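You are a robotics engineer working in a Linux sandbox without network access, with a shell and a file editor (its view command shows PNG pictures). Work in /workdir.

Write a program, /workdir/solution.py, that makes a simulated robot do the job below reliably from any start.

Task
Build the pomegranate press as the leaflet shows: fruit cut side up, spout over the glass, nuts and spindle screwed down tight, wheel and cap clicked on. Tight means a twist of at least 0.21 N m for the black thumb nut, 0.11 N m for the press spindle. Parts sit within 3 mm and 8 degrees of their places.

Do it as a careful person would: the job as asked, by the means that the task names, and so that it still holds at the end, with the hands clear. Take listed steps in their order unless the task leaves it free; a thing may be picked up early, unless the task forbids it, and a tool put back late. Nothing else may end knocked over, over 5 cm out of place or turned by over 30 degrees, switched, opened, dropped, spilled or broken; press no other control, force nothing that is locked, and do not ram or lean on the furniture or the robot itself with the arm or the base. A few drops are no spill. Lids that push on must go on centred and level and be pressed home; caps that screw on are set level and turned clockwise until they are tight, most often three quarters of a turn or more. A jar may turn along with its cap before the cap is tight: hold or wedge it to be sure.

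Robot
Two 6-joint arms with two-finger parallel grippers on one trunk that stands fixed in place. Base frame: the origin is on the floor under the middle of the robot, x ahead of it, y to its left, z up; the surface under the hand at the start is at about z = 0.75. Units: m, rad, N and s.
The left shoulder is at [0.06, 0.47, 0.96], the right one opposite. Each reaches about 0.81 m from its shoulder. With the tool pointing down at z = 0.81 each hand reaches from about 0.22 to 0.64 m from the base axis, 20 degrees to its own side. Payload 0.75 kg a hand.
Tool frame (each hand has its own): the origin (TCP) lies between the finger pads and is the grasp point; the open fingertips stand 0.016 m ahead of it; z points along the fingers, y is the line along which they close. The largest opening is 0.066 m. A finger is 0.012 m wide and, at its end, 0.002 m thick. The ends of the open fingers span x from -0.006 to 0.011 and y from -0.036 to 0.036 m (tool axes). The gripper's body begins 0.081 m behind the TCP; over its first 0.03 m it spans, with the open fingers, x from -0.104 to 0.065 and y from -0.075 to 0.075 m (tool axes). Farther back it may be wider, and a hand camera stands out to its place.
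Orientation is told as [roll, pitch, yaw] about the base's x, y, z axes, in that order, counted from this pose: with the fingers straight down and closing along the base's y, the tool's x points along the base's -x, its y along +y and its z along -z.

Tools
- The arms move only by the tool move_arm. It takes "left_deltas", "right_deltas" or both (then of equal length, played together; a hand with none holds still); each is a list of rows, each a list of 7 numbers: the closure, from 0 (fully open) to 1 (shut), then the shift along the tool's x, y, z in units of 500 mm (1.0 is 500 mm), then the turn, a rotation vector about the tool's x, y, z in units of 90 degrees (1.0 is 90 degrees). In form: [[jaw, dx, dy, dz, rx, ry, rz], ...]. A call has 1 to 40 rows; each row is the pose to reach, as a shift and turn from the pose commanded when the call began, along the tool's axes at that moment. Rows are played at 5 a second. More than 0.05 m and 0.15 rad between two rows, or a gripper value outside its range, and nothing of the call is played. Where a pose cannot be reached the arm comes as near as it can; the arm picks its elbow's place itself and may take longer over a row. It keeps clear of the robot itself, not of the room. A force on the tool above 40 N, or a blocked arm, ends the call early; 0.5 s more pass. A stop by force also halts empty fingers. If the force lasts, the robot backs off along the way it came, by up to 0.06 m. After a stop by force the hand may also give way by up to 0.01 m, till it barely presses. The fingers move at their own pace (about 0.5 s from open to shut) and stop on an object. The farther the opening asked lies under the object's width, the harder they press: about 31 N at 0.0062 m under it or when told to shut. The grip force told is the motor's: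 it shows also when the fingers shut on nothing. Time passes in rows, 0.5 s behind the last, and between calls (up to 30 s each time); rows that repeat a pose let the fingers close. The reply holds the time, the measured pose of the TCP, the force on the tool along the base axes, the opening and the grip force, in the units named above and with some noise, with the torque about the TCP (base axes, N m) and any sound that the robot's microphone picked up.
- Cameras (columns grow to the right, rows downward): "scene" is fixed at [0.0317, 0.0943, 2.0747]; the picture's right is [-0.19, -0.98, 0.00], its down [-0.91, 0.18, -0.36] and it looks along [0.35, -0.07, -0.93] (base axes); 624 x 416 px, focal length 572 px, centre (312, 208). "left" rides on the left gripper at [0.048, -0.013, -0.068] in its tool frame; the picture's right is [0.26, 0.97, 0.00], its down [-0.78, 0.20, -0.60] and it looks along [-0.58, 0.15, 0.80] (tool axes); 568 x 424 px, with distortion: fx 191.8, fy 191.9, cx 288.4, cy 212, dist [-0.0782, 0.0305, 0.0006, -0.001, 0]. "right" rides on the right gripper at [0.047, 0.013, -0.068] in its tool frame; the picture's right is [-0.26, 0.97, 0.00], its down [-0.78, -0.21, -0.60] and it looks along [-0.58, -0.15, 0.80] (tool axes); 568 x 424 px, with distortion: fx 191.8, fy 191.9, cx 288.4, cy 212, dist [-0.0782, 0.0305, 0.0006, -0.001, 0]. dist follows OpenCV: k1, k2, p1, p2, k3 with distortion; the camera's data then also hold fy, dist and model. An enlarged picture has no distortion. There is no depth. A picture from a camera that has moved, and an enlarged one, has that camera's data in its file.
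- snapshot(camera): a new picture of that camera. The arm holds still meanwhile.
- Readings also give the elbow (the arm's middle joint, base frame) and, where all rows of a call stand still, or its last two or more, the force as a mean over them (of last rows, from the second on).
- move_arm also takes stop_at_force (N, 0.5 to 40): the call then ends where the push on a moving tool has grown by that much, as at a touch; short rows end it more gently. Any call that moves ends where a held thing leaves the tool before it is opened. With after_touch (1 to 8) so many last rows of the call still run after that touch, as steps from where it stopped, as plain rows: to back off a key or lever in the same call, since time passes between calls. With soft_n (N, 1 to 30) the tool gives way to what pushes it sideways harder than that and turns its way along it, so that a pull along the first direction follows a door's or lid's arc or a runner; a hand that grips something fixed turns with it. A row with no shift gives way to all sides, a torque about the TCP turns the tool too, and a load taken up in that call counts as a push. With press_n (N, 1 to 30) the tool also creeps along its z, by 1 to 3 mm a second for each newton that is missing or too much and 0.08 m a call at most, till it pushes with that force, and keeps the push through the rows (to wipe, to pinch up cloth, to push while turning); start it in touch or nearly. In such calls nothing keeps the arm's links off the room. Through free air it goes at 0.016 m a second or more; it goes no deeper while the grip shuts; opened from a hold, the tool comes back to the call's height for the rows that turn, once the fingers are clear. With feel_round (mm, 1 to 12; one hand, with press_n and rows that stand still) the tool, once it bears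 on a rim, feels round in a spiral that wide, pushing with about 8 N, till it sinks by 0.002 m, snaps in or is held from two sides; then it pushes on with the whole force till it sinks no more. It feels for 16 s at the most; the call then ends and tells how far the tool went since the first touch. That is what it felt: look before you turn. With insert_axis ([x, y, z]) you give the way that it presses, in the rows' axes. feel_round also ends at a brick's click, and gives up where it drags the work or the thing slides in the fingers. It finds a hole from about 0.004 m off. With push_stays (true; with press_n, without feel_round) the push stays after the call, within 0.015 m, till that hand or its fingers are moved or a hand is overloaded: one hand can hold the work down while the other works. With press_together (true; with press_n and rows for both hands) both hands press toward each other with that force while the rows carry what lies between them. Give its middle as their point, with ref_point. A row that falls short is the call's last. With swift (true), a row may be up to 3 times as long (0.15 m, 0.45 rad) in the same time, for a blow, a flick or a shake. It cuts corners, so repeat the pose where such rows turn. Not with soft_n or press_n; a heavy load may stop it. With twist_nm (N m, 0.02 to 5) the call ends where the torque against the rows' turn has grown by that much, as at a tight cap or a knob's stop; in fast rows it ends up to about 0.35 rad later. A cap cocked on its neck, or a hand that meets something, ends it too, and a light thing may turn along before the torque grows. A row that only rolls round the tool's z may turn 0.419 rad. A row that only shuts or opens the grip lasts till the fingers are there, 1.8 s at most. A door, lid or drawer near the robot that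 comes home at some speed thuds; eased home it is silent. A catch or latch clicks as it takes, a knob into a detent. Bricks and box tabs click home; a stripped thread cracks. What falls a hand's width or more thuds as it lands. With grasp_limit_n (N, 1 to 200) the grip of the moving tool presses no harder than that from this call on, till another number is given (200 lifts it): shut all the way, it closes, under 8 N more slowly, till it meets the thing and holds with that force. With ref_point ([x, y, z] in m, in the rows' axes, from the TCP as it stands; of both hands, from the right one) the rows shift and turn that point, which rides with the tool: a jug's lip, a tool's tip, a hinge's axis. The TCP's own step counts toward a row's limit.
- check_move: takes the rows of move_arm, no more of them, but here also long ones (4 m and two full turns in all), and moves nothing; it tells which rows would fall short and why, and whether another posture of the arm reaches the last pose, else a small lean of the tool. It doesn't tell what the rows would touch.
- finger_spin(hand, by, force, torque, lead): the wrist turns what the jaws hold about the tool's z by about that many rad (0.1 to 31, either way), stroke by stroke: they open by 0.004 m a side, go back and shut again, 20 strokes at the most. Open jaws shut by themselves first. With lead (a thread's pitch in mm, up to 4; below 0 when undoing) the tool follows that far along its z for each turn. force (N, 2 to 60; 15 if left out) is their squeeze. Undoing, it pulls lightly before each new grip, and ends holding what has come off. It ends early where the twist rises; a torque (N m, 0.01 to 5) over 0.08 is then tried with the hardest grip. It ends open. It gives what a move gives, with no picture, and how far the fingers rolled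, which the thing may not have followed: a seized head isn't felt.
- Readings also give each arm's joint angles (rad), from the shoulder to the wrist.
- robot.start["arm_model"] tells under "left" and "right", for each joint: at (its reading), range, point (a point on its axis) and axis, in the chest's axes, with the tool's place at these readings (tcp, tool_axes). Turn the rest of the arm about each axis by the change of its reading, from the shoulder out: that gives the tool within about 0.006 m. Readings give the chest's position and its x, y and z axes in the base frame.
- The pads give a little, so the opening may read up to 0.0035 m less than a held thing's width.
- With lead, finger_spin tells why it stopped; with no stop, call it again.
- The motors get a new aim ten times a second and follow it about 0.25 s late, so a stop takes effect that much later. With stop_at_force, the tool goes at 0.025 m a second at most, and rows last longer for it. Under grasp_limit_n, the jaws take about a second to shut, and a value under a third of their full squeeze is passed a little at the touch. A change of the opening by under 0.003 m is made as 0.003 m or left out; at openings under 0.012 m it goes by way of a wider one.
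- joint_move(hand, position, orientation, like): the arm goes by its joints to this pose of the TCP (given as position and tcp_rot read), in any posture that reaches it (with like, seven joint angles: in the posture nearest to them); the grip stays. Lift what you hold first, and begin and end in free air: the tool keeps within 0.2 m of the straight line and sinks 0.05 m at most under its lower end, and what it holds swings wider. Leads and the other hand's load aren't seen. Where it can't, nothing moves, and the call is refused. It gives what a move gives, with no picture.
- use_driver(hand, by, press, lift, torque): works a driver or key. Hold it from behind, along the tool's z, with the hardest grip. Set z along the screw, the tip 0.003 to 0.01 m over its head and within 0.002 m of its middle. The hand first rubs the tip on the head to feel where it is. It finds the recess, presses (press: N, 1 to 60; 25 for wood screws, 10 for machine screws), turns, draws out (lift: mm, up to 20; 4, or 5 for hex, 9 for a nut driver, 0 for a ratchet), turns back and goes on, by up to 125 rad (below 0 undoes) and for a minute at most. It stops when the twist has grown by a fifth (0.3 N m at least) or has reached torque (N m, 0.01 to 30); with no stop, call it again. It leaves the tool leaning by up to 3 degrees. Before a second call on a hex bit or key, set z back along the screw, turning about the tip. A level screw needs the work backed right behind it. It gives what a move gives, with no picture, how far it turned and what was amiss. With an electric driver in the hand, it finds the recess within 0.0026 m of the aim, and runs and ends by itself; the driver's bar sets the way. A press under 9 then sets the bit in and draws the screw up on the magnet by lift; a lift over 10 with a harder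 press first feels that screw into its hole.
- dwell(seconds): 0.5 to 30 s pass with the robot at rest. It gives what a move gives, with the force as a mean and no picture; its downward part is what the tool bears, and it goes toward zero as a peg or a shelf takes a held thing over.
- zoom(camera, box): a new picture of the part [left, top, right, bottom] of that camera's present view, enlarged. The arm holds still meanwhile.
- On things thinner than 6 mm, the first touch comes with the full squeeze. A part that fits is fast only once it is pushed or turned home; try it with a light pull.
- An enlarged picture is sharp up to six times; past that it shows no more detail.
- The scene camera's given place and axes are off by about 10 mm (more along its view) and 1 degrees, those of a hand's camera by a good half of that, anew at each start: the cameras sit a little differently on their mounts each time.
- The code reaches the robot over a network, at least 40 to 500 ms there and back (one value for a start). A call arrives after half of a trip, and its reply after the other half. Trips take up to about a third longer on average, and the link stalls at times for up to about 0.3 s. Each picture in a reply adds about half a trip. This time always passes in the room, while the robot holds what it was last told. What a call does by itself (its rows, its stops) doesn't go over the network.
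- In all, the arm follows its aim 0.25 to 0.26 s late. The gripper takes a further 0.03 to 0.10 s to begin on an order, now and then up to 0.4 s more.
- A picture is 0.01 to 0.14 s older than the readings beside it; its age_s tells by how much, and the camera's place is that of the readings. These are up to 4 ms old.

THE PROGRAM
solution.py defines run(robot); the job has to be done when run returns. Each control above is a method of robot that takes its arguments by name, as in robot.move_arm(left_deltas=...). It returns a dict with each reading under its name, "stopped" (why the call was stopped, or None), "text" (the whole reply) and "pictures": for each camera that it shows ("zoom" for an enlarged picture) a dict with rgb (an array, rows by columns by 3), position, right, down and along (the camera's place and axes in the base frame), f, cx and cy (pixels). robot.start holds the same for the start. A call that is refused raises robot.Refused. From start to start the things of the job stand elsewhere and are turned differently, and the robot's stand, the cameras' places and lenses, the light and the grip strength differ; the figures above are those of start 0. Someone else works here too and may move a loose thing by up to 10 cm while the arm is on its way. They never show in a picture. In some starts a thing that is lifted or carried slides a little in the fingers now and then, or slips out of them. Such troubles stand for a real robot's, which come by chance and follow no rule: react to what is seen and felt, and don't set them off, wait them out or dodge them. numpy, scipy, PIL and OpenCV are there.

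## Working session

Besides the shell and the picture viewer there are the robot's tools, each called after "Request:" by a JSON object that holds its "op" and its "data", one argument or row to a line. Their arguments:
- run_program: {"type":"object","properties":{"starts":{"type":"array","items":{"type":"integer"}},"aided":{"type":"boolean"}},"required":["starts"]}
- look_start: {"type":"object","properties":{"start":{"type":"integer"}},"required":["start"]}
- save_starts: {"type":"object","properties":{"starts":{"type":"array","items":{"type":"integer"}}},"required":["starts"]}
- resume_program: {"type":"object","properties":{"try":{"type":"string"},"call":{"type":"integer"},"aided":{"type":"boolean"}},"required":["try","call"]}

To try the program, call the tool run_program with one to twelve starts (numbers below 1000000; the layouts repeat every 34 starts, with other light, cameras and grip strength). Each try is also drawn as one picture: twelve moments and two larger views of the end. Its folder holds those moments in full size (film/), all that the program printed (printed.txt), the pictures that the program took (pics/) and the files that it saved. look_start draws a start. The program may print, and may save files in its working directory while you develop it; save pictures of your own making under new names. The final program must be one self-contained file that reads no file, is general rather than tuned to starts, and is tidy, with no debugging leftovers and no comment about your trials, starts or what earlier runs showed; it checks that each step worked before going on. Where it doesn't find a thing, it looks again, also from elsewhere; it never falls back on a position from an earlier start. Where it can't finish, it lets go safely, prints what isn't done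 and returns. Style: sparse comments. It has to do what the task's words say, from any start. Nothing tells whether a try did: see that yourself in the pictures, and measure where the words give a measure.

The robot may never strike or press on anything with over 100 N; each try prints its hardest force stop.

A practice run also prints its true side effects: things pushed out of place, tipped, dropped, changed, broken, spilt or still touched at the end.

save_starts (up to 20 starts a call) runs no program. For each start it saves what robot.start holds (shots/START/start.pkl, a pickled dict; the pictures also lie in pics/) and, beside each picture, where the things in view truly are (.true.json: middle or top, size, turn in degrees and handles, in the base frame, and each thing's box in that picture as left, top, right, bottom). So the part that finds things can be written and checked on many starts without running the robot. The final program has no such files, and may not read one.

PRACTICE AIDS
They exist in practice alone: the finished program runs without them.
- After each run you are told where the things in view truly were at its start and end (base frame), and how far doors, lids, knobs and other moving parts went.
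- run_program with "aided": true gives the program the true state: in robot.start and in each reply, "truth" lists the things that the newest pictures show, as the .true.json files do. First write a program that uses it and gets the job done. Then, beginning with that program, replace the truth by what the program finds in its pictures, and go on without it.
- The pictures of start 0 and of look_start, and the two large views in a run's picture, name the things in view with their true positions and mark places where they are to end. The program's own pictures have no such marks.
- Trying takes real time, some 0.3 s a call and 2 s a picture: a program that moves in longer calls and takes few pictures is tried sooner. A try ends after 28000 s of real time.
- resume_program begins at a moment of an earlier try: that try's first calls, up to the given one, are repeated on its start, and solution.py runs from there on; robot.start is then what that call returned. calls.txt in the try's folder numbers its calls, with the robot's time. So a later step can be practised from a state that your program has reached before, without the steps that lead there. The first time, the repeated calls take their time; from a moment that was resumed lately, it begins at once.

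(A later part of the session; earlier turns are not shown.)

```bash
cd /workdir && cat src/e_arm.py src/f_plan.py
```

```text
# ---------------------------------------------------------------- arms

TOOL_LENGTH = 0.1997
UPPER_ARM, FOREARM = np.array([0.06, 0.0, 0.3]), 0.3
JOINT_LOW = np.array([-3.0, -1.78, 0.1, -3.0, -1.8, -3.0])
JOINT_HIGH = np.array([3.0, 1.2, 3.05, 3.0, 2.16, 3.0])
DEAD_BAND = np.array([2.0, 10.0, 7.0, 2.0, 2.5, 1.5]) * 1e-3
FULL_OPENING = 0.066
DOWN = np.diag([-1.0, 1.0, -1.0])


def camera_pose(picture):
    u, _, v = np.linalg.svd(np.stack([picture["right"], picture["down"], picture["along"]], 1))
    return frame(picture["position"], u @ v)


class Chain:
    """The geometry of one arm, with the errors of its joint readings and of its camera's mount."""

    def __init__(self, side, start):
        self.side, self.sign = side, 1 if side == "right" else -1
        self.shoulder = np.array([0.06, -0.47 * self.sign, 0.96])
        self.nominal_mount = inv(self.read_pose(start)) @ camera_pose(start["pictures"][side])
        self.guess = np.r_[np.zeros(7), -3e-3, np.zeros(8)]
        self.errors = self.guess.copy()
        self.doubt = np.diag(np.r_[np.array([25, 15, 20, 45, 35, 35, 0.5, 3, 7, 5]) * 1e-3, np.zeros(6)])
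        self.doubt[10:, 10:] = spread([4, 4, 10], 0.5, self.nominal_mount[:3, :3])

    def read_pose(self, reply):
        turn = Rotation.from_euler("xyz", reply[self.side + "_tcp_rot"]).as_matrix()
        return frame(reply[self.side + "_position"], turn @ DOWN)

    def links(self, q):
        """The tool's pose, and a point on each joint's axis and that axis."""
        s = self.sign
        waist = rz(s * q[0])
        upper = waist @ ry(q[1])
        fore = upper @ ry(q[2])
        roll = fore @ rz(s * q[3])
        pitch = roll @ ry(q[4])
        elbow = self.shoulder + upper @ UPPER_ARM
        wrist = elbow + fore[:, 2] * FOREARM
        points = np.array([self.shoulder, self.shoulder, elbow, wrist, wrist, wrist])
        axes = np.array([s * UP, waist[:, 1], waist[:, 1], s * fore[:, 2], roll[:, 1], s * pitch[:, 2]])
        return frame(wrist + pitch[:, 2] * TOOL_LENGTH, pitch @ rz(s * q[5])), points, axes

    def joints(self, T, near=None):
        w = T[:3, 3] - T[:3, 2] * TOOL_LENGTH - self.shoulder
        upper, crank = norm(UPPER_ARM), math.atan2(UPPER_ARM[0], UPPER_ARM[2])
        cosine = (w @ w - upper ** 2 - FOREARM ** 2) / (2 * upper * FOREARM)
        if abs(cosine) > 1:
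            return None
        bend, azimuth = math.acos(cosine), math.atan2(w[1], w[0])
        lift = math.atan2(math.hypot(w[0], w[1]), w[2]) - math.atan2(FOREARM * math.sin(bend), upper + FOREARM * cosine)
        M = (rz(azimuth) @ ry(lift + bend)).T @ T[:3, :3]
        roll, spin = math.atan2(M[1, 2], M[0, 2]), math.atan2(M[2, 1], -M[2, 0])
        pitch = math.acos(min(1.0, max(-1.0, M[2, 2])))
        if abs(wrap(roll - (0 if near is None else self.sign * near[3]))) > (2.2 if near is None else math.pi / 2):
            roll, pitch, spin = wrap(roll + math.pi), -pitch, wrap(spin + math.pi)
        return np.array([self.sign * azimuth, lift - crank, bend + crank, self.sign * roll, pitch, self.sign * spin])

    def loads(self, q):
        """The torque of the arm's own weight on the four joints that sag."""
        T, points, axes = self.links(q)
        masses = np.array([0.35 * points[1] + 0.65 * points[2], (points[2] + points[3]) / 2,
                           points[3] + 0.07 * T[:3, 2] - 0.015 * T[:3, 0]])
        borne = np.array([[0.8, 0.8, 0.9], [0, 0.8, 0.9], [0, 0, 0.9], [0, 0, 0.9]])
        arms = borne @ masses - borne.sum(1)[:, None] * points[1:5]
        return 9.81 * (arms[:, 0] * axes[1:5, 1] - arms[:, 1] * axes[1:5, 0])

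    def misreading(self, q):
        error = self.errors[:6].copy()
        error[1:5] += self.errors[6:10] * self.loads(q)
        return error

    @property
    def mount(self):
        return nudged(self.nominal_mount, self.errors[10:])

    def tool(self, q):
        """Where the tool truly is at these joint readings."""
        return self.links(q + self.misreading(q))[0]

    def readings(self, T, near=None):
        """The joint readings that put the tool truly at T, or None beyond reach."""
        q = self.joints(T, near)
        if q is None:
            return None
        q = q - self.misreading(q - self.errors[:6])
        bent = q[2] > math.atan2(UPPER_ARM[0], UPPER_ARM[2]) + 0.1
        return q if bent and (q > JOINT_LOW).all() and (q < JOINT_HIGH).all() else None

    def camera(self, q):
        """The camera's true pose, and how it moves with each of the errors."""
        T, points, axes = self.links(q + self.misreading(q))
        C = T @ self.mount
        J = np.r_[np.cross(axes, C[:3, 3] - points).T, axes.T]
        return C, np.c_[J, J[:, 1:5] * self.loads(q), np.kron(np.eye(2), T[:3, :3])]


class FixedCamera:
    def __init__(self, picture):
        self.nominal = camera_pose(picture)
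        self.guess, self.errors = np.zeros(6), np.zeros(6)
        self.doubt = spread([10, 10, 25], 1.0, self.nominal[:3, :3])

    def camera(self, _):
        return nudged(self.nominal, self.errors), np.eye(6)


class Calibration:
    """Fits the errors of both arms and all three cameras to sightings of the base and of the fingers."""

    def __init__(self, devices):
        self.devices, self.sightings, self.places = devices, [], []
        ends = np.cumsum([len(d.guess) for d in devices])
        self.slots = {d: slice(end - len(d.guess), end) for d, end in zip(devices, ends)}
        self.size = ends[-1]
        self.covariance = None

    def new_place(self, T):
        self.places.append(level(T))
        self.solve()

    def chain_of(self, device, q, place):
        """The camera's pose, the target's pose, and how the target as seen strays from it with each unknown."""
        C, motion = device.camera(q)
        J = np.zeros((6, self.size + 6 * len(self.places)))
        if place is None:
            target, motion = C @ inv(device.mount), motion * (np.arange(motion.shape[1]) >= 10)
        else:
            target = self.places[place]
            J[:, self.size + 6 * place:self.size + 6 * place + 6] = -np.eye(6)
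        J[:, self.slots[device]] = lever(C[:3, 3], target[:3, 3]) @ motion
        return C, target, J

    def doubt(self, device, q, place):
        C, target, J = self.chain_of(device, q, place)
        slack = lever(C[:3, 3], target[:3, 3]) @ spread(0.5, 0.15)
        return root(J @ self.covariance @ J.T + slack @ slack.T)

    def add(self, device, q, place, view, fit):
        M = lever(view.eye, fit.T[:3, 3])
        floor = M @ (spread(0.25, 0.05) if place is not None else spread(0.15, 0.1))
        if isinstance(device, FixedCamera):
            floor = spread(0.3, 0.05)
        info = fit.info @ np.linalg.inv(np.eye(6) + floor @ floor.T @ fit.info)
        weight = root((info + info.T) / 2).T @ np.kron(np.eye(2), view.T[:3, :3])
        self.sightings.append((device, q, place, inv(view.T) @ fit.T, weight))
        self.solve()

    def weed(self):
        self.sightings = [s for s, misfit in zip(self.sightings, self.misfits) if misfit < 5]
        self.solve()

    def solve(self):
        n = self.size + 6 * len(self.places)
        flat = 1 / np.array([0.1, 0.1, 0.7 * MM, 0.03 * DEG, 0.03 * DEG, 0.5]) ** 2
        for step in range(6):
            H, g = np.zeros((n, n)), np.zeros(n)
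            for device, slot in self.slots.items():
                H[slot, slot] = np.linalg.inv(device.doubt @ device.doubt.T)
                g[slot] = H[slot, slot] @ (device.guess - device.errors)
            for k, T in enumerate(self.places):
                slot = slice(self.size + 6 * k, self.size + 6 * k + 6)
                H[slot, slot] = np.diag(flat)
                g[slot] = flat * offset(T, level(T))
            self.misfits = []
            for device, q, place, seen, weight in self.sightings:
                C, target, J = self.chain_of(device, q, place)
                W = weight @ np.kron(np.eye(2), C[:3, :3].T)
                r, J = W @ offset(target, C @ seen), W @ J
                trust = 1 / (1 + r @ r / 25) if step > 1 else 1.0
                H += trust * J.T @ J
                g -= trust * J.T @ r
                self.misfits.append(norm(r))
            self.covariance = np.linalg.inv(H)
            change = self.covariance @ g
            for device, slot in self.slots.items():
                device.errors = device.errors + change[slot]
            self.places = [nudged(T, d) for T, d in zip(self.places, change[self.size:].reshape(-1, 6))]


class Dropped(Trouble):
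    """The held thing left the fingers."""


class Arm(Chain):
    """Moves one arm by wanted joint readings, leading each joint by the dead band of its friction."""

    def __init__(self, robot, side):
        super().__init__(side, robot.start)
        self.robot, self.lens = robot, robot.start["pictures"][side]
        self.lag, self.jaw = np.zeros(6), 0.0
        self.held = None
        self.read(robot.start)

    def read(self, reply):
        near = np.delete(np.array(reply[self.side + "_joint angles"], float), 2)
        q = self.joints(self.read_pose(reply), near)
        self.q = near if q is None or np.abs(q - near).max() > 0.1 else q
        self.opening = reply[self.side + "_grip_width"]
        self.force = np.array(reply[self.side + "_contact_force"])
        self.reply = reply
        log(f"    {self.side} {self.T[:3, 3] * 1e3} w {self.opening * 1e3:.1f} F {self.force} {said(reply)}")  #DBG

    @property
    def T(self):
        return self.tool(self.q)

    def load(self):
        return None if self.held is None else apply(self.held.pose, self.held.kind.skin)

    def rows(self, path, lead=True):
        """The rows that take the arm through these joint readings, and the joint aim that they end on."""
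        origin = inv(self.links(self.q + self.lag)[0])
        play, last, rows = np.clip(self.lag, -DEAD_BAND, DEAD_BAND), self.q, []
        for q in path:
            play = play + (DEAD_BAND * np.sign(q - last) - play) * np.minimum(1, np.abs(q - last) / 1.5e-3)
            T, last = origin @ self.links(q + play * lead)[0], q
            rows.append([self.jaw, *(T[:3, 3] / 0.5), *(rotvec(T[:3, :3]) / (math.pi / 2))])
        return rows, last + play * lead

    def took(self, reply, aim=None, free=True):
        self.read(reply)
        self.lag = np.zeros(6) if aim is None or reply["stopped"] else aim - self.q
        if free:
            self.lag = np.clip(self.lag, -DEAD_BAND, DEAD_BAND)
        if self.held and self.opening < self.held.kind.width - max(6 * MM, 0.2 * self.held.kind.width) or self.lost(reply):
            raise Dropped(f"the {self.held.name} left the fingers")

    def lost(self, reply):
        return self.held is not None and any(word in str(reply["stopped"]) for word in ("left", "slip", "lost", "drop"))

    def play(self, path, free=True, lead=True, **options):
        while path:
            turn = np.cumsum(norm(np.diff([self.q] + path, axis=0)))
            count = max(1, min(40, int((turn < 2.2).sum())))
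            rows, aim = self.rows(path[:count], lead)
            path = path[count:]
            self.took(self.robot.move_arm(**{self.side + "_deltas": rows}, **options), aim, free)
            if self.reply["stopped"]:
                if free and "stop_at_force" not in options:
                    raise Trouble(f"the {self.side} arm was stopped: {self.reply['stopped']}")
                return

    def paced(self, legs, speed):
        """One joint reading per row along the legs, easing in and out of each."""
        path = []
        for leg in legs:
            poses = [self.links(q)[0] for q in leg]
            moves = np.array([offset(A, B) for A, B in zip(poses, poses[1:])])
            cost = np.max([norm(moves[:, :3]) / speed, norm(moves[:, 3:]) / 0.1, np.abs(np.diff(leg, axis=0)).max(1) / 0.14], 0)
            marks = np.r_[0, np.cumsum(cost + 1e-9)]
            if marks[-1] < 0.01:
                continue
            count = int(marks[-1] + 2.0)
            strides = np.minimum(1, 0.4 * np.minimum(np.arange(count) + 1, count - np.arange(count)))
            while strides.sum() < marks[-1]:
                strides = np.insert(strides, count // 2, 1)
            stops = np.cumsum(strides) / strides.sum() * marks[-1]
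            path += list(np.array([np.interp(stops, marks, joint) for joint in np.transpose(leg)]).T)
        return path

    def follow(self, legs, speed=0.034, **options):
        path = self.paced(legs, speed)
        if path:
            self.play(path + path[-1:], **options)

    def leg(self, q, B, turns=0):
        """Joint readings from q to the pose B, the wrist going straight and the tool turning about the vertical."""
        A = self.tool(q)
        swing = yaw_of(B @ inv(A)) + turns * math.tau
        lean = rotvec(rz(-swing) @ B[:3, :3] @ A[:3, :3].T)
        start, end = (T[:3, 3] - T[:3, 2] * TOOL_LENGTH for T in (A, B))
        count = int(max(norm(end - start) / 0.012, (abs(swing) + norm(lean)) / 0.07)) + 1
        path = [q]
        for s in np.arange(1, count + 1) / count:
            R = rz(s * swing) @ rot(s * lean) @ A[:3, :3]
            q = self.readings(frame(start + s * (end - start) + R[:, 2] * TOOL_LENGTH, R), q)
            if q is None or np.abs(q - path[-1]).max() > 0.45:
                return None
            path.append(q)
        return path

    def line(self, T, speed=0.02, **options):
        leg = self.leg(self.q, T)
        if leg is None:
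            raise Trouble(f"the {self.side} arm cannot go there")
        self.follow([leg], speed, **options)

    def stray(self, T, point):
        """What is left to go to T, told at a point that rides with the tool."""
        now = self.T
        return np.r_[apply(T, point) - apply(now, point), rotvec(T[:3, :3] @ now[:3, :3].T)]

    def settle(self, T, point=(0, 0, 0.01), within=0.4 * MM, rise=0.0, slack=1.0 * MM, tries=8):
        """Closes in on T in small steps, coming down from `rise` above it, till the point is in place."""
        for step in range(tries):
            gap = self.stray(T, point)
            if norm(gap[:2]) < within and abs(gap[2]) < slack and norm(gap[3:]) < 0.6 * DEG:
                break
            if gap[2] < -slack:
                gap[2] = min(gap[2] + max(0.0, rise - (step + 1) * 2 * MM), 0)
            elif gap[2] < slack:
                gap[2] = -0.3 * MM
            gap[3:] *= 0.6
            now = self.T
            q = self.readings(nudged(now, lever(apply(now, point), now[:3, 3]) @ gap), self.q)
            if q is None:
                break
            self.play([q, q])
        log(f"settle {step} {np.round(self.stray(T, point) / np.repeat([MM, DEG], 3), 1)}")  #DBG
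        return norm(self.stray(T, point)[:2])

    def set_jaw(self, opening, force=None):
        self.jaw = float(np.clip(1 - opening / FULL_OPENING, 0, 1))
        options = {} if force is None else {"grasp_limit_n": force}
        self.read(self.robot.move_arm(**{self.side + "_deltas": [[self.jaw, 0, 0, 0, 0, 0, 0]] * 2}, **options))

    def look(self, points, margin=1.15):
        """An enlarged picture of the hand's camera that takes in these points."""
        lens, size = self.lens, np.array(self.lens["rgb"].shape[1::-1])
        local = apply(inv(self.camera(self.q)[0]), points)
        slope = np.clip(local[:, :2] / np.maximum(local[:, 2:], 0.02), -1.3, 1.3)
        r2 = np.minimum((slope ** 2).sum(1, keepdims=True), 1.5)
        pixels = slope * (1 + lens["dist"][0] * r2 + lens["dist"][1] * r2 ** 2) * lens["f"] + (lens["cx"], lens["cy"])
        share = np.clip((np.ptp(pixels, axis=0) * margin / size).max(), 1 / 6, 0.75)
        corner = np.clip((pixels.min(0) + pixels.max(0) - share * size) / 2, 0, (1 - share) * size)
        window = [int(v) for v in (*corner, *(corner + share * size))]
        for _ in range(3):
            before = self.links(self.q)[0]
            reply = self.robot.zoom(camera=self.side, box=window)
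            picture = reply["pictures"]["zoom"]
            seen = camera_pose(picture) @ inv(self.nominal_mount)
            q = self.joints(seen, self.q)
            self.q = self.q if q is None else q
            if norm(offset(before, seen)[:3]) < 0.5 * MM:
                break
        return View(picture, self.camera(self.q)[0])

    def blockers(self):
        return [(fingers(self.opening, 1.5), self.T)]


# ---------------------------------------------------------------- keeping clear

def distances(points, obstacles, floor=True):
    """Signed distance from each point to the nearest obstacle or to the table."""
    x, y, hx, hy, r, wall, low, high, c, s = obstacles.T
    dx, dy, z = points[:, :1] - x, points[:, 1:2] - y, points[:, 2:]
    u, v = np.abs(c * dx + s * dy) - hx, np.abs(c * dy - s * dx) - hy
    side = np.hypot(np.maximum(u, 0), np.maximum(v, 0)) + np.minimum(np.maximum(u, v), 0) - r
    side = np.where(wall > 0, np.abs(side + wall / 2) - wall / 2, side)
    over = np.maximum(low - z, z - high)
    gap = np.hypot(np.maximum(side, 0), np.maximum(over, 0)) + np.minimum(np.maximum(side, over), 0)
    return np.minimum(gap.min(1, initial=1.0), points[:, 2] - TABLE if floor else 1.0)


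def finger_skin():
    points = []
    for z in (15.5, 11, 6, 0, -7, -15, -23, -31, -40, -50, -60):
        s = (15.5 - max(z, -40)) / 55.5
        low, high = (-1.6 - 20.4 * s, 8.4 + 10.5 * s) if z > -45 else (-29, 26)
        points += [(x, y, z) for x in np.linspace(low, high, 3 + 2 * (z < -10)) for y in (5.5 * s, 1.8 + 24.6 * s)]
    return np.array(points) * MM


def hand_balls():
    """Balls (middle and radius) that fill the gripper's body, its camera and its housing, with a margin."""
    balls = [(x, y, -96, 21) for x in (-10, 10) for y in np.linspace(-60, 60, 7)]
    balls += [(x, y, z, 20) for x, z in ((32, -85), (52, -76)) for y in (-14, 14)]
    balls += [(x, y, z, 22) for x, z in ((-35, -122), (-60, -127), (-88, -116), (-82, -135)) for y in (-10, 10)]
    balls += [(0, 0, z, 42) for z in (-125, -150, -175, -200)]
    return np.array(balls) * MM


FINGER_SKIN, HAND_BALLS = finger_skin(), hand_balls()


def clearance(arm, q, obstacles, opening, load=None, exempt=None, floor=True):
    """How near the fingers, the held thing's points or the arm come to the obstacles.

    The fingers are not checked against the `exempt` obstacles, which they are meant to touch.
    """
    T, joints, _ = arm.links(q + arm.misreading(q))
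    tips = np.vstack([(FINGER_SKIN + (0, opening / 2, 0)) * (1, side, 1) for side in (-1, 1)])
    tips = apply(T, tips if load is None else np.vstack([tips, load]))
    limb = joints[3] + np.linspace(0.1, 1, 8)[:, None] * (joints[2] - joints[3])
    bulk = np.vstack([apply(T, HAND_BALLS[:, :3]), limb])
    everything = obstacles if exempt is None else np.vstack([obstacles, exempt])
    return min(distances(tips, obstacles, floor).min(), (distances(bulk, everything) - np.r_[HAND_BALLS[:, 3], [0.04] * 8]).min())


def lifted(arm, q, height):
    """The leg that raises the tool to a height, drawing it in toward the shoulder where it must."""
    T = arm.tool(q)
    inward = unit((arm.shoulder - T[:3, 3] + T[:3, 2] * TOOL_LENGTH) * (1, 1, 0))
    for pull in (0, 0.01, 0.025, 0.05, 0.09):
        leg = arm.leg(q, shifted(T, UP * max(height - T[2, 3], 0) + inward * pull))
        if leg is not None:
            return leg, pull > 0
    return None, False


def route(arm, start, goal, obstacles, opening, load=None, gap=0.012):
    """Legs from one set of joint readings to another: up no higher than needed, across, and down."""
    ends = [arm.tool(q) for q in (start, goal)]
    floor = [clearance(arm, q, obstacles, opening, load) for q in (start, goal)]

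    def clear(leg, least):
        return all(clearance(arm, q, obstacles, opening, load) >= least for q in leg[::-1])

    low, high = sorted(T[2, 3] for T in ends)
    for height in [low] + list(np.arange(high, 1.2, 0.02)):
        (up, _), (down, _) = lifted(arm, start, height), lifted(arm, goal, height)
        if up is None or down is None:
            break
        options = [arm.leg(up[-1], arm.tool(down[-1]), turns) for turns in (0, 1, -1)]
        options = [leg for leg in options if leg is not None and np.abs(leg[-1] - down[-1]).max() < 0.05]
        if load is None:
            options.append(list(np.linspace(up[-1], down[-1], 2 + int(np.abs(up[-1] - down[-1]).max() / 0.03))))
        least = [min(f - 1.5 * MM, 4 * MM) for f in floor]
        for across in options:
            if clear(across, gap) and clear(up, least[0]) and clear(down, least[1]):
                return [up, across, down[::-1]]
    return None


# ---------------------------------------------------------------- choosing grips

TILTS = np.array([0, -12, 12, -22, 22, -32, 32, -41, 41, -50, 50, -60, 60, -72, 72, -85, 85]) * DEG


def hand_pose(point, azimuth, tilt, grip=(0, 0, 0)):
    """The tool's pose with `grip` at the point; a positive tilt leans the hand back, away from the azimuth."""
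    return frame(point, rz(azimuth) @ ry(-tilt) @ DOWN) @ frame(-np.array(grip, float))


def grip_pose(kind, azimuth, tilt, side):
    """The tool's pose in the frame of the thing that it grips."""
    lift = 5 * MM * (abs(math.cos(tilt)) + abs(math.sin(tilt)) - 1) if kind.at < 0.013 else 0
    point = rz(azimuth) @ (0, side * kind.aside, kind.at + lift)
    return hand_pose(point, azimuth, tilt, (2.5 * MM * (tilt != 0), 0, 10.5 * MM))


def azimuths(thing, T, side):
    if thing.name == "crossbar" or tilt_of(T) > 20 * DEG:
        return [0.0, math.pi]
    turns = np.arange(24) * math.tau / 24
    return [a for a in turns if thing.name != "pan" or side * math.cos(a) > -0.7]


def strain(q):
    """A price for postures near a straight elbow, a straight wrist or the end of a joint's travel."""
    ends = np.minimum(q - JOINT_LOW, JOINT_HIGH - q)[[0, 1, 3, 4, 5]]
    return 2 * math.exp((0.3 - q[2]) / 0.15) + 3 * math.exp(-abs(q[4]) / 0.2) + (q[4] < 0) + np.exp(-ends / 0.1).sum() + 0.1 * q[3] ** 2


class Stances:
    """The ways in which the arms can hold a thing at one pose and raise it straight by `rise`."""

    def __init__(self, thing, T, rise, obstacles, any_turn=False):
        self.thing, self.T, self.rise, self.any_turn, self.known = thing, T, rise, any_turn, {}
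        self.own = thing.obstacles(T)
        reach = norm(obstacles[:, :2] - T[:2, 3]) - norm(obstacles[:, 2:4]) - obstacles[:, 4]
        self.obstacles = obstacles[reach < 0.4]

    def price(self, arm, grip):
        T = self.T @ grip
        q = arm.readings(T) if abs(T[2, 1]) < 0.35 and T[2, 2] < 0.1 else None
        top = None if q is None else arm.readings(raised(T, self.rise), q)
        if top is None or np.abs(top - q).max() > 1.2:
            return math.inf
        gap = 1.0
        for between in np.linspace(q, top, 2 + int(self.rise / 0.05)):
            gap = min(gap, clearance(arm, between, self.obstacles, self.thing.kind.open, exempt=self.own, floor=False))
            if gap < 1.5 * MM:
                return math.inf
        lean = math.atan2(-T[2, 0], -T[2, 2])
        return 4 * math.exp(-gap / (5 * MM)) + max(strain(q), strain(top)) + (lean / 0.8) ** 2 + 0.6 * max(lean, 0)

    def options(self, arm, tilt, side):
        key = arm, tilt, side
            prices = [(self.price(arm, grip_pose(self.thing.kind, a, tilt, side)), a) for a in azimuths(self.thing, self.T, side)]
            self.known[key] = sorted(option for option in prices if option[0] < math.inf)


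class Carry:
    """Which arm takes a thing, by which grip, and by how much it turns a round thing on the way."""

    def __init__(self, price, arm, grip, turn):
        self.price, self.arm, self.grip, self.turn = price, arm, grip, turn


def carries(arms, source, target, limit=math.inf):
    """The ways to take a thing from one pose to another in one go, the cheapest first."""
    kind, found = source.thing.kind, []
    for arm, tilt, side in itertools.product(arms, TILTS, (1, -1) if kind.aside else (1,)):
        if (tilt / 0.8) ** 2 > min([limit] + [carry.price + 1.5 for carry in found]):
            continue
        for (first, a), (second, b) in itertools.product(source.options(arm, tilt, side), target.options(arm, tilt, side)
                                                         if source.options(arm, tilt, side) else ()):
            turn = wrap(b - a)
            if not kind.symmetry or target.any_turn or abs(math.remainder(turn, kind.symmetry)) < 1e-6:
                swing = abs(yaw_of(target.T @ frame(R=rz(turn)) @ inv(source.T))) if tilt_of(source.T) < 0.3 else 0
                found.append(Carry(first + second + 0.1 * swing, arm, (a, tilt, side), turn))
    return sorted(found, key=lambda carry: carry.price)
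```

```bash
cd /workdir && cat src/g_survey.py src/h_cell.py
```

```text
# ---------------------------------------------------------------- finding the things from above

AREA = np.array([(x, y, z) for x in (0.22, 0.85) for y in (-0.5, 0.64) for z in (TABLE, TABLE + 0.06)])


def overview(robot, camera, points=AREA, detail=0.9 * MM):
    """One large picture of the scene camera, pieced together from enlarged ones."""
    lens = robot.start["pictures"]["scene"]
    size, centre = np.array(lens["rgb"].shape[1::-1]), np.array([lens["cx"], lens["cy"]])
    local = apply(inv(camera.camera(None)[0]), points)
    pixels = np.clip(local[:, :2] / local[:, 2:] * lens["f"] + centre, 0, size)
    tile = size // np.clip(round(local[:, 2].mean() / lens["f"] / detail), 2, 6)
    low = np.minimum(pixels.min(0).astype(int), size - tile)
    high = np.maximum(pixels.max(0).astype(int), low + tile)
    scale = size[0] / tile[0]
    whole = np.zeros((*((high - low) * scale).astype(int)[::-1], 3), np.uint8)
    steps = [np.linspace(a, b - t, math.ceil((b - a) / t)).astype(int) for a, b, t in zip(low, high, tile)]
    for corner in itertools.product(*steps):
        part = robot.zoom(camera="scene", box=[int(v) for v in (*corner, *(corner + tile))])["pictures"]["zoom"]
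        gain = scale * lens["f"] / part["f"]
        shift = (centre - low) * scale - 0.5 - gain * (np.array([part["cx"], part["cy"]]) - 0.5)
        cv2.warpAffine(np.ascontiguousarray(part["rgb"][..., :3]), np.c_[np.eye(2) * gain, shift], whole.shape[1::-1],
                       whole, borderMode=cv2.BORDER_TRANSPARENT)
    cx, cy = (centre - low) * scale
    return View({"rgb": whole, "f": lens["f"] * scale, "cx": cx, "cy": cy}, camera.camera(None)[0])


class TopView:
    """The overview laid flat on the table, a millimetre to the pixel; rows run along x, columns along y."""

    def __init__(self, view):
        self.view, self.origin = view, AREA.min(0) - (0.03, 0.03, 0)
        self.size = ((np.ptp(AREA, axis=0)[1::-1] + 0.09) / MM).astype(int)
        corners = np.float32([(0, 0), (1, 0), (0, 1), (1, 1)] * self.size)
        self.H = cv2.getPerspectiveTransform(np.float32([view.pixels(self.point(c[::-1])) for c in corners]), corners)
        self.rgb = self.flatten(view.smooth)
        shown = cv2.warpPerspective(np.ones(view.size[::-1], np.uint8), self.H, self.size) > 0
        r, g, b = np.moveaxis(np.log(self.rgb + 4), 2, 0)
        middle = slice(100, 450), slice(300, 1000)
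        warmth, blush = (v - np.median(v[middle]) for v in (r - b, r - g))
        wood = shown & (abs(warmth) < 0.22) & (abs(blush) < 0.12) & (g > np.median(g[middle]) - 0.8)
        light = cv2.blur(g * wood, (121, 121)) / np.maximum(cv2.blur(wood * np.float32(1), (121, 121)), 1e-3)
        grey = warmth < -0.35
        self.colours = {"wood": wood, "grey": grey, "red": (blush > 0.4) & (warmth > 0), "any": shown,
                        "black": grey & (g < light - 0.15), "white": grey & (g > light + 0.2),
                        "steel": grey & (g > light - 0.7), "clear": (abs(warmth + 0.28) < 0.14) & (abs(blush + 0.14) < 0.08),
                        "brass": (warmth > 0.1) & (blush < 0.1), "seeds": cv2.dilate(np.uint8(blush > 0.25), np.ones((7, 7))) > 0}
        self.edges = oriented_edges(self.rgb)
        contours = cv2.findContours(cv2.morphologyEx(np.uint8(wood), cv2.MORPH_OPEN, np.ones((9, 9))),
                                    cv2.RETR_EXTERNAL, cv2.CHAIN_APPROX_SIMPLE)[0]
        table = cv2.fillConvexPoly(np.zeros(wood.shape, np.uint8), cv2.convexHull(max(contours, key=cv2.contourArea)), 1)
        self.inland = cv2.distanceTransform(np.pad(table, 1), cv2.DIST_L2, 5)[1:-1, 1:-1] * MM
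        self.leaflet = self.pale_sheet()

    def pale_sheet(self):
        """The cells of the leaflet, the one large pale thing at the back of the table."""
        pale = np.uint8(self.colours["grey"] & ~self.colours["black"] & (self.inland > 0))
        pale = cv2.morphologyEx(cv2.morphologyEx(pale, cv2.MORPH_CLOSE, np.ones((5, 5))), cv2.MORPH_OPEN, np.ones((5, 15)))
        pale[:int((0.6 - self.origin[0]) / MM)] = 0
        contours = cv2.findContours(pale, cv2.RETR_EXTERNAL, cv2.CHAIN_APPROX_SIMPLE)[0]
        sheet = np.zeros_like(pale)
        for contour in contours:
            if cv2.contourArea(contour) > 2e4 and cv2.boundingRect(contour)[2] > 300:
                cv2.fillPoly(sheet, [contour], 1)
        sheet = cv2.morphologyEx(cv2.morphologyEx(sheet, cv2.MORPH_CLOSE, np.ones((3, 91))), cv2.MORPH_OPEN, np.ones((3, 101)))
        return cv2.dilate(sheet, np.ones((7, 15))) > 0

    def flatten(self, image):
        return cv2.warpPerspective(image, self.H, self.size, borderMode=cv2.BORDER_REPLICATE)

    def point(self, cell, height=0.0):
        """The point at this height over the table that is seen at a cell."""
        ground = self.origin + np.r_[cell, 0] * MM
        return ground + (self.view.eye - ground) * height / (self.view.eye[2] - TABLE)

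    def cells(self, points):
        eye = self.view.eye
        ground = eye + (points - eye) * (eye[2] - TABLE) / (eye[2] - points[..., 2:])
        return (ground - self.origin)[..., :2] / MM

    def at_height(self, image, height):
        """Moves what an image shows at this height (mm) to the cells that lie right under it."""
        a, b = (self.cells(self.origin + np.array([k, k, height]) * MM)[::-1] for k in (0, 1))
        return cv2.warpAffine(image, np.c_[np.diag(b - a), a], self.size, flags=cv2.INTER_LINEAR | cv2.WARP_INVERSE_MAP)

    def gain(self, height):
        return 1 / (1 - height * MM / (self.view.eye[2] - TABLE))

    def circles(self, radius, height):
        """For each cell, how well a level circle of this radius and height (mm) stands over it."""
        total = 0
        for k in range(48):
            dx, dy = heading(k * math.tau / 48)[:2] * radius * self.gain(height)
            total = total + np.roll(self.edges[(k + 1) // 2 % 12], (-round(dy), -round(dx)), (0, 1))
        return self.at_height(total / 48, height)

    def share(self, colour, inner, outer, height):
        """For each cell, the share of a level ring over it that has this colour."""
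        n = int(outer * self.gain(height)) + 1
        radius = np.hypot(*np.mgrid[-n:n + 1, -n:n + 1]) / self.gain(height)
        kernel = np.float32((radius >= inner) & (radius <= outer))
        return self.at_height(cv2.filter2D(np.float32(self.colours[colour]), -1, kernel / kernel.sum()), height)

    def likeness(self, name):
        rims, colour, *ring = LOOKS[name]
        return np.mean([self.circles(*rim) for rim in rims], 0) * np.minimum(0.15 + 1.2 * self.share(colour, *ring), 1)

    def peaks(self, image, count):
        image = image * (self.inland > 0) * ~self.leaflet
        found = np.argwhere((image == maximum_filter(image, 15)) & (image > 0.3 * image.max()))
        return [(image[tuple(cell)], self.point(cell)) for cell in found[np.argsort(-image[tuple(found.T)])[:count]]]

    def cover(self, things, margin=3):
        """The cells at which these things are seen."""
        mask = np.zeros(self.size[::-1], np.uint8)
        for thing in things:
            for skin in thing.kind.skins:
                cv2.fillConvexPoly(mask, cv2.convexHull(np.int32(self.cells(apply(thing.T, skin))[:, ::-1])), 1)
        return cv2.dilate(mask, np.ones((2 * margin + 1,) * 2)) > 0

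    def patches(self, mask, gaps=3, specks=5):
        """Middle cell, long and short side, direction and area of each patch of a mask, the largest first."""
        mask = cv2.morphologyEx(mask.astype(np.uint8), cv2.MORPH_CLOSE, np.ones((gaps, gaps)))
        mask = cv2.morphologyEx(mask, cv2.MORPH_OPEN, np.ones((specks, specks)))
        found = []
        for contour in cv2.findContours(mask, cv2.RETR_EXTERNAL, cv2.CHAIN_APPROX_SIMPLE)[0]:
            corners = cv2.boxPoints(cv2.minAreaRect(contour))[:, ::-1]
            short, long = sorted((corners[1] - corners[0], corners[2] - corners[1]), key=norm)
            found.append((corners.mean(0), norm(long) * MM, norm(short) * MM, math.atan2(long[1], long[0]),
                          cv2.contourArea(contour) * MM ** 2))
        return sorted(found, key=lambda patch: -patch[4])

    def fit(self, shape, T, others=(), shift=2.0, turn=0.0):
        doubt = spread([shift, shift, 1.5], [0.1, 0.1, turn + 0.01])
        return refine([(self.view, [(t.kind.shape, t.T) for t in others])], shape, T, doubt, T, (3, 2, 1.5, 1, 1))


class Edge:
    """Tells how far inside the table's edge points lie."""

    def __init__(self, top):
        self.origin, self.inland = top.origin, top.inland[::2, ::2].copy()

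    def __call__(self, points):
        cells = np.clip((points - self.origin)[..., :2] / (2 * MM), 0, np.array(self.inland.shape) - 1).astype(int)
        return self.inland[cells[..., 0], cells[..., 1]]


# Rims (radius, height) of each round thing; then its colour and the ring (radii, height) that has this colour.
LOOKS = {
    "pan": ([(46, 19.5), (43.2, 19.5)], "steel", 8, 36, 4),
    "basket": ([(34, 49.5), (30.6, 49.5)], "steel", 31, 33.5, 50),
    "disc": ([(29, 8.5)], "white", 7, 27, 9),
    "fruit": ([(28.1, 26.2)], "seeds", 8, 22, 26),
    "wheel": ([(29.1, 13), (29.1, 5), (4.5, 19)], "black", 8, 26, 13),
    "plate": ([(29, 5), (29, 0), (9, 29.5)], "black", 0, 26, 6),
    "strainer": ([(24.6, 21.5), (16.4, 16)], "steel", 0, 24, 18),
    "nut": ([(16, 15.5), (4.5, 15.5)], "black", 6, 14, 16),
    "cap": ([(10.2, 11.5), (10.1, 0)], "red", 0, 8, 12),
    "glass": ([(19.8, 41.5), (20, 0), (17, 7.3)], "clear", 0, 15, 20),
    "washer": ([(12, 3.5), (4.6, 3.5)], "brass", 6, 11, 4),
    "bush": ([(13, 25.5), (6.6, 25.5)], "red", 15, 30, 14),
}


def find_base(top):
    fits = []
    for cell, long, short, direction, _ in top.patches(top.colours["red"]):
        if 0.12 < short and long < 0.4:
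            for yaw in direction + np.arange(4) * math.pi / 2:
                prior = frame(top.point(cell, 0.02) - 0.02 * UP, rz(yaw)) @ frame((0, 0.025, 0))
                doubt = np.c_[spread([12, 12, 0], [0, 0, 5])[:, [0, 1, 5]],
                              np.r_[unit(prior[:3, 3] - top.view.eye) * 0.02, 0, 0, 0], spread(0, 0.7)[:, 3:5]]
                fits.append(locate([(top.view, ())], BASE, prior, doubt))
    best = max(fits, key=lambda fit: fit.merit, default=None)
    return best if best and best.score > 0.3 else None


def find_rack(top):
    """Finds the rack by the washers, the tops of the columns and the holder on it."""
    marks = [(top.circles(12, 21.5), RACK_SEATS["washer"]), (top.circles(13, 33.5) + top.circles(6.8, 34), [HOLDER]),
             ((top.circles(9.5, 149.5) + top.circles(4.5, 149.5)) / 2, RACK_SEATS["column"])]
    marks = [(cv2.dilate(image, np.ones((2, 2)), anchor=(0, 0))[::2, ::2], seats) for image, seats in marks]
    options = []
    for yaw in np.arange(0, 360, 1.5) * DEG:
        total = sum(np.roll(image, -np.round(rz(yaw)[:2] @ seat / 2).astype(int), (0, 1)) for image, seats in marks for seat in seats)
        options.append((total.max(), frame(top.point(2 * np.array(np.unravel_index(total.argmax(), total.shape))), rz(yaw))))
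    fits = [top.fit(LOADED_RACK, T, turn=1.5) for _, T in sorted(options, key=lambda option: -option[0])[:6]]
    return max(fits, key=lambda fit: fit.score)


def turned_to(top, point, colour, marks):
    """The upright pose at a point that lays the most of these marks (mm) on a colour."""
    poses = [frame(point, rz(yaw)) for yaw in np.arange(0, 360, 2) * DEG]
    cells = [np.clip(top.cells(apply(T, np.array(marks) * MM)), 0, top.size[::-1] - 1).astype(int) for T in poses]
    hits = np.array([top.colours[colour][tuple(c.T)].mean() for c in cells])
    hits = sum(np.roll(hits, k) for k in range(-2, 3)) / 5
    return poses[hits.argmax()], hits.max()


def find_standing(top, name, others, count=6):
    """Upright poses at which a thing of this name may stand, with a rating of each."""
    kind, found = KINDS[name], []
    for likeness, point in top.peaks(top.likeness("bush" if name == "crossbar" else name), count):
        T, backing = frame(point), 1.0
        if name == "crossbar":
            T, backing = turned_to(top, point, "red", [(s * x, y, 14) for s in (-1, 1) for x in (25, 40, 55, 84) for y in (-10, 10)])
        elif name == "pan":
            T, _ = turned_to(top, point, "grey", [(x, -y, 10) for y in range(52, 80, 4) for x in (-6, 0, 6)])
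        fit = top.fit(kind.shape, T, others, turn=2.0 if kind.symmetry else 0.0)
        found.append((backing * math.sqrt(max(likeness, 0) * fit.score), level(fit.T)))
    return found


def find_lying(top, name, others):
    """The best match of a long metal thing that lies where none of the others is."""
    kind, image = KINDS[name], top.view.steeliness(0.7)
    for thing in others:
        for skin in thing.kind.skins if thing.name != "rack" else ():
            cv2.fillConvexPoly(image, cv2.convexHull(np.int32(top.view.pixels(apply(thing.T, skin)))), -0.5)
    flat = top.flatten(np.maximum(image, 0))
    spots = cv2.blur(flat, (15, 15)) - 2 * cv2.blur(flat, (75, 75))
    fits = []
    for _, point in top.peaks(top.at_height(spots, 15), 4):
        for yaw in np.arange(4) * math.pi / 2:
            centre = [*point[:2], TABLE + kind.width / 2 + 2 * MM, yaw, 5 * DEG]
            fits.append(match_metal([(top.view, image)], kind, centre, [9 * MM, 9 * MM, 2 * MM, 0.6, 5 * DEG], 6))
    return max(fits, key=lambda fit: fit.score, default=Fit(frame()))


def survey(top, names, known):
    """Finds things of these names, the plainest first, apart from each other and from the known ones."""
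    found = []
    options = [(rating, name, T) for name in sorted(set(names) - {"spindle"}) for rating, T in find_standing(top, name, known)]
    for rating, name, T in sorted(options, key=lambda option: -option[0]):
        thing = Thing(name, T)
        others = np.vstack([t.obstacles() for t in known + found])
        free = distances(apply(T, thing.kind.skin * (0.7, 0.7, 0) + (0, 0, 0.008)), others).min() > 0
        wanted = sum(t.name == name for t in found) < names.count(name)
        if rating > (0.18 if name == "glass" else 0.3) and free and wanted:
            log(f"found {name} {rating:.2f} {T[:2, 3] * 1e3}")  #DBG
            found.append(thing)
    if "spindle" in names:
        fit = find_lying(top, "spindle", known + found)
        log(f"found spindle {fit.score:.2f} {fit.T[:3, 3] * 1e3}")  #DBG
        found += [Thing("spindle", fit.T)] if fit.score > 0.4 else []
    return found


def find_clutter(top, things):
    """Obstacles for the leaflet, which leans back, and for whatever else is on the table."""
    rows = []
    if top.leaflet.any():
        x, y = top.origin[:2, None] + np.array(np.nonzero(top.leaflet)) * MM
        foot = y[x < x.min() + 0.04]
        rows += [[x.min() + 0.155 + 0.2 * h, (foot.min() + foot.max()) / 2, 0.15, np.ptp(foot) / 2, 0, 0, 0, TABLE + h + 0.1, 1, 0]
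                 for h in (0, 0.1, 0.2)]
    plain = top.colours["wood"] | (top.rgb[..., 0] > 235) | top.cover(things, 6)
    plain |= cv2.dilate(np.uint8(top.leaflet), np.ones((21, 61))) > 0
    strange = np.uint8(top.colours["any"] & (top.inland > 6 * MM) & ~plain)
    strange = cv2.morphologyEx(cv2.morphologyEx(strange, cv2.MORPH_CLOSE, np.ones((7, 7))), cv2.MORPH_OPEN, np.ones((11, 11)))
    for row in range(0, int((0.8 - top.origin[0]) / MM), 50):
        for y, x, width, length, _ in cv2.connectedComponentsWithStats(strange[row:row + 50])[2][1:]:
            middle = top.point((row + x + length / 2, y + width / 2))
            rows.append([*middle[:2], length * MM / 2, width * MM / 2, 0, 0, 0, TABLE + min(0.05, width * MM + 0.01), 1, 0])
    return np.array(rows).reshape(-1, 10)


# ---------------------------------------------------------------- the workplace

BEAM = np.array([[0.0, 0, 0.18, 0.7, 0, 0, 0, 0.85, 1, 0]])
PARTS = ["glass", "strainer", "pan", "disc", "fruit", "basket", "plate", "column", "column", "crossbar",
         "washer", "washer", "nut", "nut", "spindle", "wheel", "cap"]


class Missing(Trouble):
    """A thing is not where it was thought to be."""


class Cell:
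    """Knows the arms, the cameras and where the things are."""

    def __init__(self, robot):
        self.robot = robot
        self.arms = [Arm(robot, side) for side in HANDS]
        self.camera = FixedCamera(robot.start["pictures"]["scene"])
        self.calibration = Calibration([*self.arms, self.camera])
        self.base = Thing("base")
        self.things = [self.base]
        self.clutter, self.rack, self.edge = BEAM, None, None

    def obstacles(self, *without):
        standing = [t for t in self.things if t.T is not None and t.holder is None and t not in without]
        return np.vstack([self.clutter] + [t.obstacles() for t in standing])

    def rest(self, arm):
        return arm.readings(hand_pose((0.15, -0.62 * arm.sign, 1.08), -0.9 * arm.sign, 0))

    def park(self, arm):
        if norm(arm.q - self.rest(arm)) > 0.1:
            self.travel(arm, self.rest(arm), False)

    def travel(self, arm, goal, alone=True, **options):
        for other in self.arms:
            if alone and other is not arm:
                self.park(other)
        legs = route(arm, arm.q, goal, self.obstacles(), arm.opening, arm.load(), **options)
        if legs is None:
            raise Trouble(f"no free way for the {arm.side} arm")
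        arm.follow(legs)

    def make_room(self):
        for arm in self.arms:
            up, _ = lifted(arm, arm.q, 1.06)
            up = up or [arm.q]
            arm.follow([up, list(np.linspace(up[-1], self.rest(arm), 40))])

    def viewpoints(self, arm):
        """Joint readings, well above everything, from which the hand's camera shows the base."""
        random, found = np.random.default_rng(1), []
        marks, hand = apply(self.base.T, self.base.kind.skin[::9]), fingers(FULL_OPENING, 3)
        for _ in range(4000):
            point = self.base.T[:3, 3] + random.uniform((-0.26, -0.22, 0.25), (0, 0.22, 0.32))
            T = hand_pose(point, random.uniform(-2.2, 2.2), random.uniform(-35, 50) * DEG)
            q = arm.readings(T) if 0.28 < point[0] < 0.56 else None
            if q is None or q[2] < 0.6 or abs(q[3]) > 1.3 or abs(q[5]) > 2.6 or q[4] < 0.4:
                continue
            local = apply(inv(arm.camera(q)[0]), marks)
            if (np.abs(local[:, :2]) < (0.95, 0.75) * local[:, 2:]).all():
                if hand.hides(apply(inv(T), marks), arm.mount[:3, 3]).mean() < 0.1:
                    found.append(q)
        return [q for q in found[:200] if clearance(arm, q, self.obstacles(), FULL_OPENING) > 0.04]

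    def sight_base(self, arm):
        calibration, place = self.calibration, len(self.calibration.places) - 1
        T, doubt = calibration.places[place], calibration.doubt(arm, arm.q, place)
        blur = 2 * norm(doubt[:3]).max()
        view = arm.look(np.vstack([apply(T, BASE.corners) + d for d in np.r_[np.eye(3), -np.eye(3)] * blur]), 1.05)
        fit = locate([(view, arm.blockers())], BASE, T, doubt, 6)
        keep(view, [(BASE, fit.T)], "cal")  #DBG
        log(f"sight {arm.side} score {fit.score:.2f} n {fit.count} surprise {fit.surprise:.1f} {mmdeg(offset(T, fit.T))}")  #DBG
        if fit.score < 0.4 or fit.count < 60:
            return False
        calibration.add(arm, arm.q, place, view, fit)
        self.base.T = calibration.places[place]
        return True

    def sight_fingers(self, arm):
        shape = Shape(*fingers(arm.opening).solids[::2])
        view = arm.look(apply(arm.T, [(x, y, z) for x in (-0.01, 0.02) for y in (-0.045, 0.045) for z in (-0.015, 0.02)]))
        fit = locate([(view, ())], shape, arm.T, self.calibration.doubt(arm, arm.q, None))
        keep(view, [(shape, fit.T)], "fingers")  #DBG
        log(f"fingers {arm.side} score {fit.score:.2f} n {fit.count} surprise {fit.surprise:.1f} {mmdeg(offset(arm.T, fit.T))}")  #DBG
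        if fit.score > 0.4:
            self.calibration.add(arm, arm.q, None, view, fit)

    def calibrate(self, arm, views=7):
        """Looks at the base from the postures that tell the most about the arm's errors."""
        calibration, options, done = self.calibration, self.viewpoints(arm), 0

        def worth(q):
            C, target, J = calibration.chain_of(arm, q, len(calibration.places) - 1)
            far = norm(C[:3, 3] - target[:3, 3]) / 0.3
            J = np.linalg.solve(spread(0.5 * far ** 2, 0.15 * far), J)
            return np.linalg.slogdet(np.eye(6) + J @ calibration.covariance @ J.T)[1] - 0.2 * norm(q - arm.q)

        for _ in range(min(views + 5, len(options))):
            q = options.pop(max(range(len(options)), key=lambda k: worth(options[k])))
            self.travel(arm, q, gap=0.035)
            done += self.sight_base(arm)
            if done in (4, 6):
                self.sight_fingers(arm)
            if done == views:
                return calibration.weed()
        raise Trouble(f"the {arm.side} camera does not find the base")

    def get_bearings(self):
        self.make_room()
        view = overview(self.robot, self.camera)
        fit = find_base(TopView(view))
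        if fit is None:
            raise Trouble("the base is not to be seen")
        self.calibration.new_place(fit.T)
        self.calibration.add(self.camera, None, 0, view, fit)
        self.base.T = self.calibration.places[0]
        for arm in self.arms:
            self.calibrate(arm)
        self.rack = Thing("rack")
        self.things += [self.rack] + [Thing(name) for name in PARTS]
        top = self.look_over()
        self.rack.T = level(find_rack(top).T)
        for name, seats in RACK_SEATS.items():
            for thing, at in zip(self.named(name), seats):
                thing.mount(self.rack, frame(np.array(at) * MM))
        self.take_stock(top)

    def named(self, name):
        return [thing for thing in self.things if thing.name == name]

    def look_over(self):
        for arm in self.arms:
            self.park(arm)
        view = overview(self.robot, self.camera)
        keep(view, [], "over")  #DBG
        return TopView(view)

    def take_stock(self, top):
        """Finds all the loose parts anew."""
        loose = [t for t in self.things if t.name in PARTS and t.parent is None and t.holder is None]
        known = [t for t in self.things if t not in loose and t.holder is None]
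        found = survey(top, [t.name for t in loose], known)
        self.clutter = np.vstack([BEAM, find_clutter(top, known + found)])
        self.edge = Edge(top)
        for thing in loose:
            match = next((t for t in found if t.name == thing.name), None)
            thing.T = match and match.T
            found = [t for t in found if t is not match]

    def blockers(self, arm, *skip):
        return arm.blockers() + [(t.kind.shape, t.T) for t in self.things if t.T is not None and t not in skip]

    def aim(self, arm, thing, margin):
        corners = apply(thing.T, thing.kind.skin)
        return arm.look(np.vstack([corners + d for d in np.r_[np.eye(3), -np.eye(3)] * margin]), 1.05)

    def sight(self, arm, thing, shift, turn, view=None, axes=None):
        """Fits a thing to a picture of the hand's camera; shift and turn tell how sure its pose is."""
        view = view or self.aim(arm, thing, 2.5 * max(shift) * MM)
        doubt = lever(apply(thing.T, (0, 0, thing.kind.at)), thing.T[:3, 3]) @ spread(shift, turn, axes)
        fit = locate([(view, self.blockers(arm, thing))], thing.kind.shape, thing.T, doubt)
        keep(view, [(thing.kind.shape, fit.T)], thing.name)  #DBG
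        log(f"  sight {thing.name} score {fit.score:.2f} n {fit.count} surprise {fit.surprise:.1f} {mmdeg(offset(thing.T, fit.T))}")  #DBG
        return fit

    def sight_press(self, arm, shift=2.0, turn=0.4, views=(), skip=()):
        """Measures the base, with all that is built on it, where the hand's camera sees it now."""
        built = [t for t in self.things if t.parent is self.base and t not in skip]
        shape = Shape(*BASE.solids, *[Posed(t.kind.shape, t.pose) for t in built])
        views = [self.aim(arm, self.base, 2 * shift * MM), *views]
        blockers = self.blockers(arm, self.base, *built)
        prior, middle = level(self.base.T), self.base.T[:3, 3] + 0.1 * UP
        doubt = lever(middle, prior[:3, 3]) @ spread([shift, shift, 2], [0.4, 0.4, turn])
        fit = locate([(view, blockers) for view in views], shape, prior, doubt, 2)
        keep(views[0], [(shape, fit.T)], "press")  #DBG
        log(f"  sight press score {fit.score:.2f} n {fit.count} surprise {fit.surprise:.1f} {mmdeg(offset(prior, fit.T))}")  #DBG
        if fit.score < 0.25:
            raise Missing("the press is not where it was")
        self.base.T = fit.T
```

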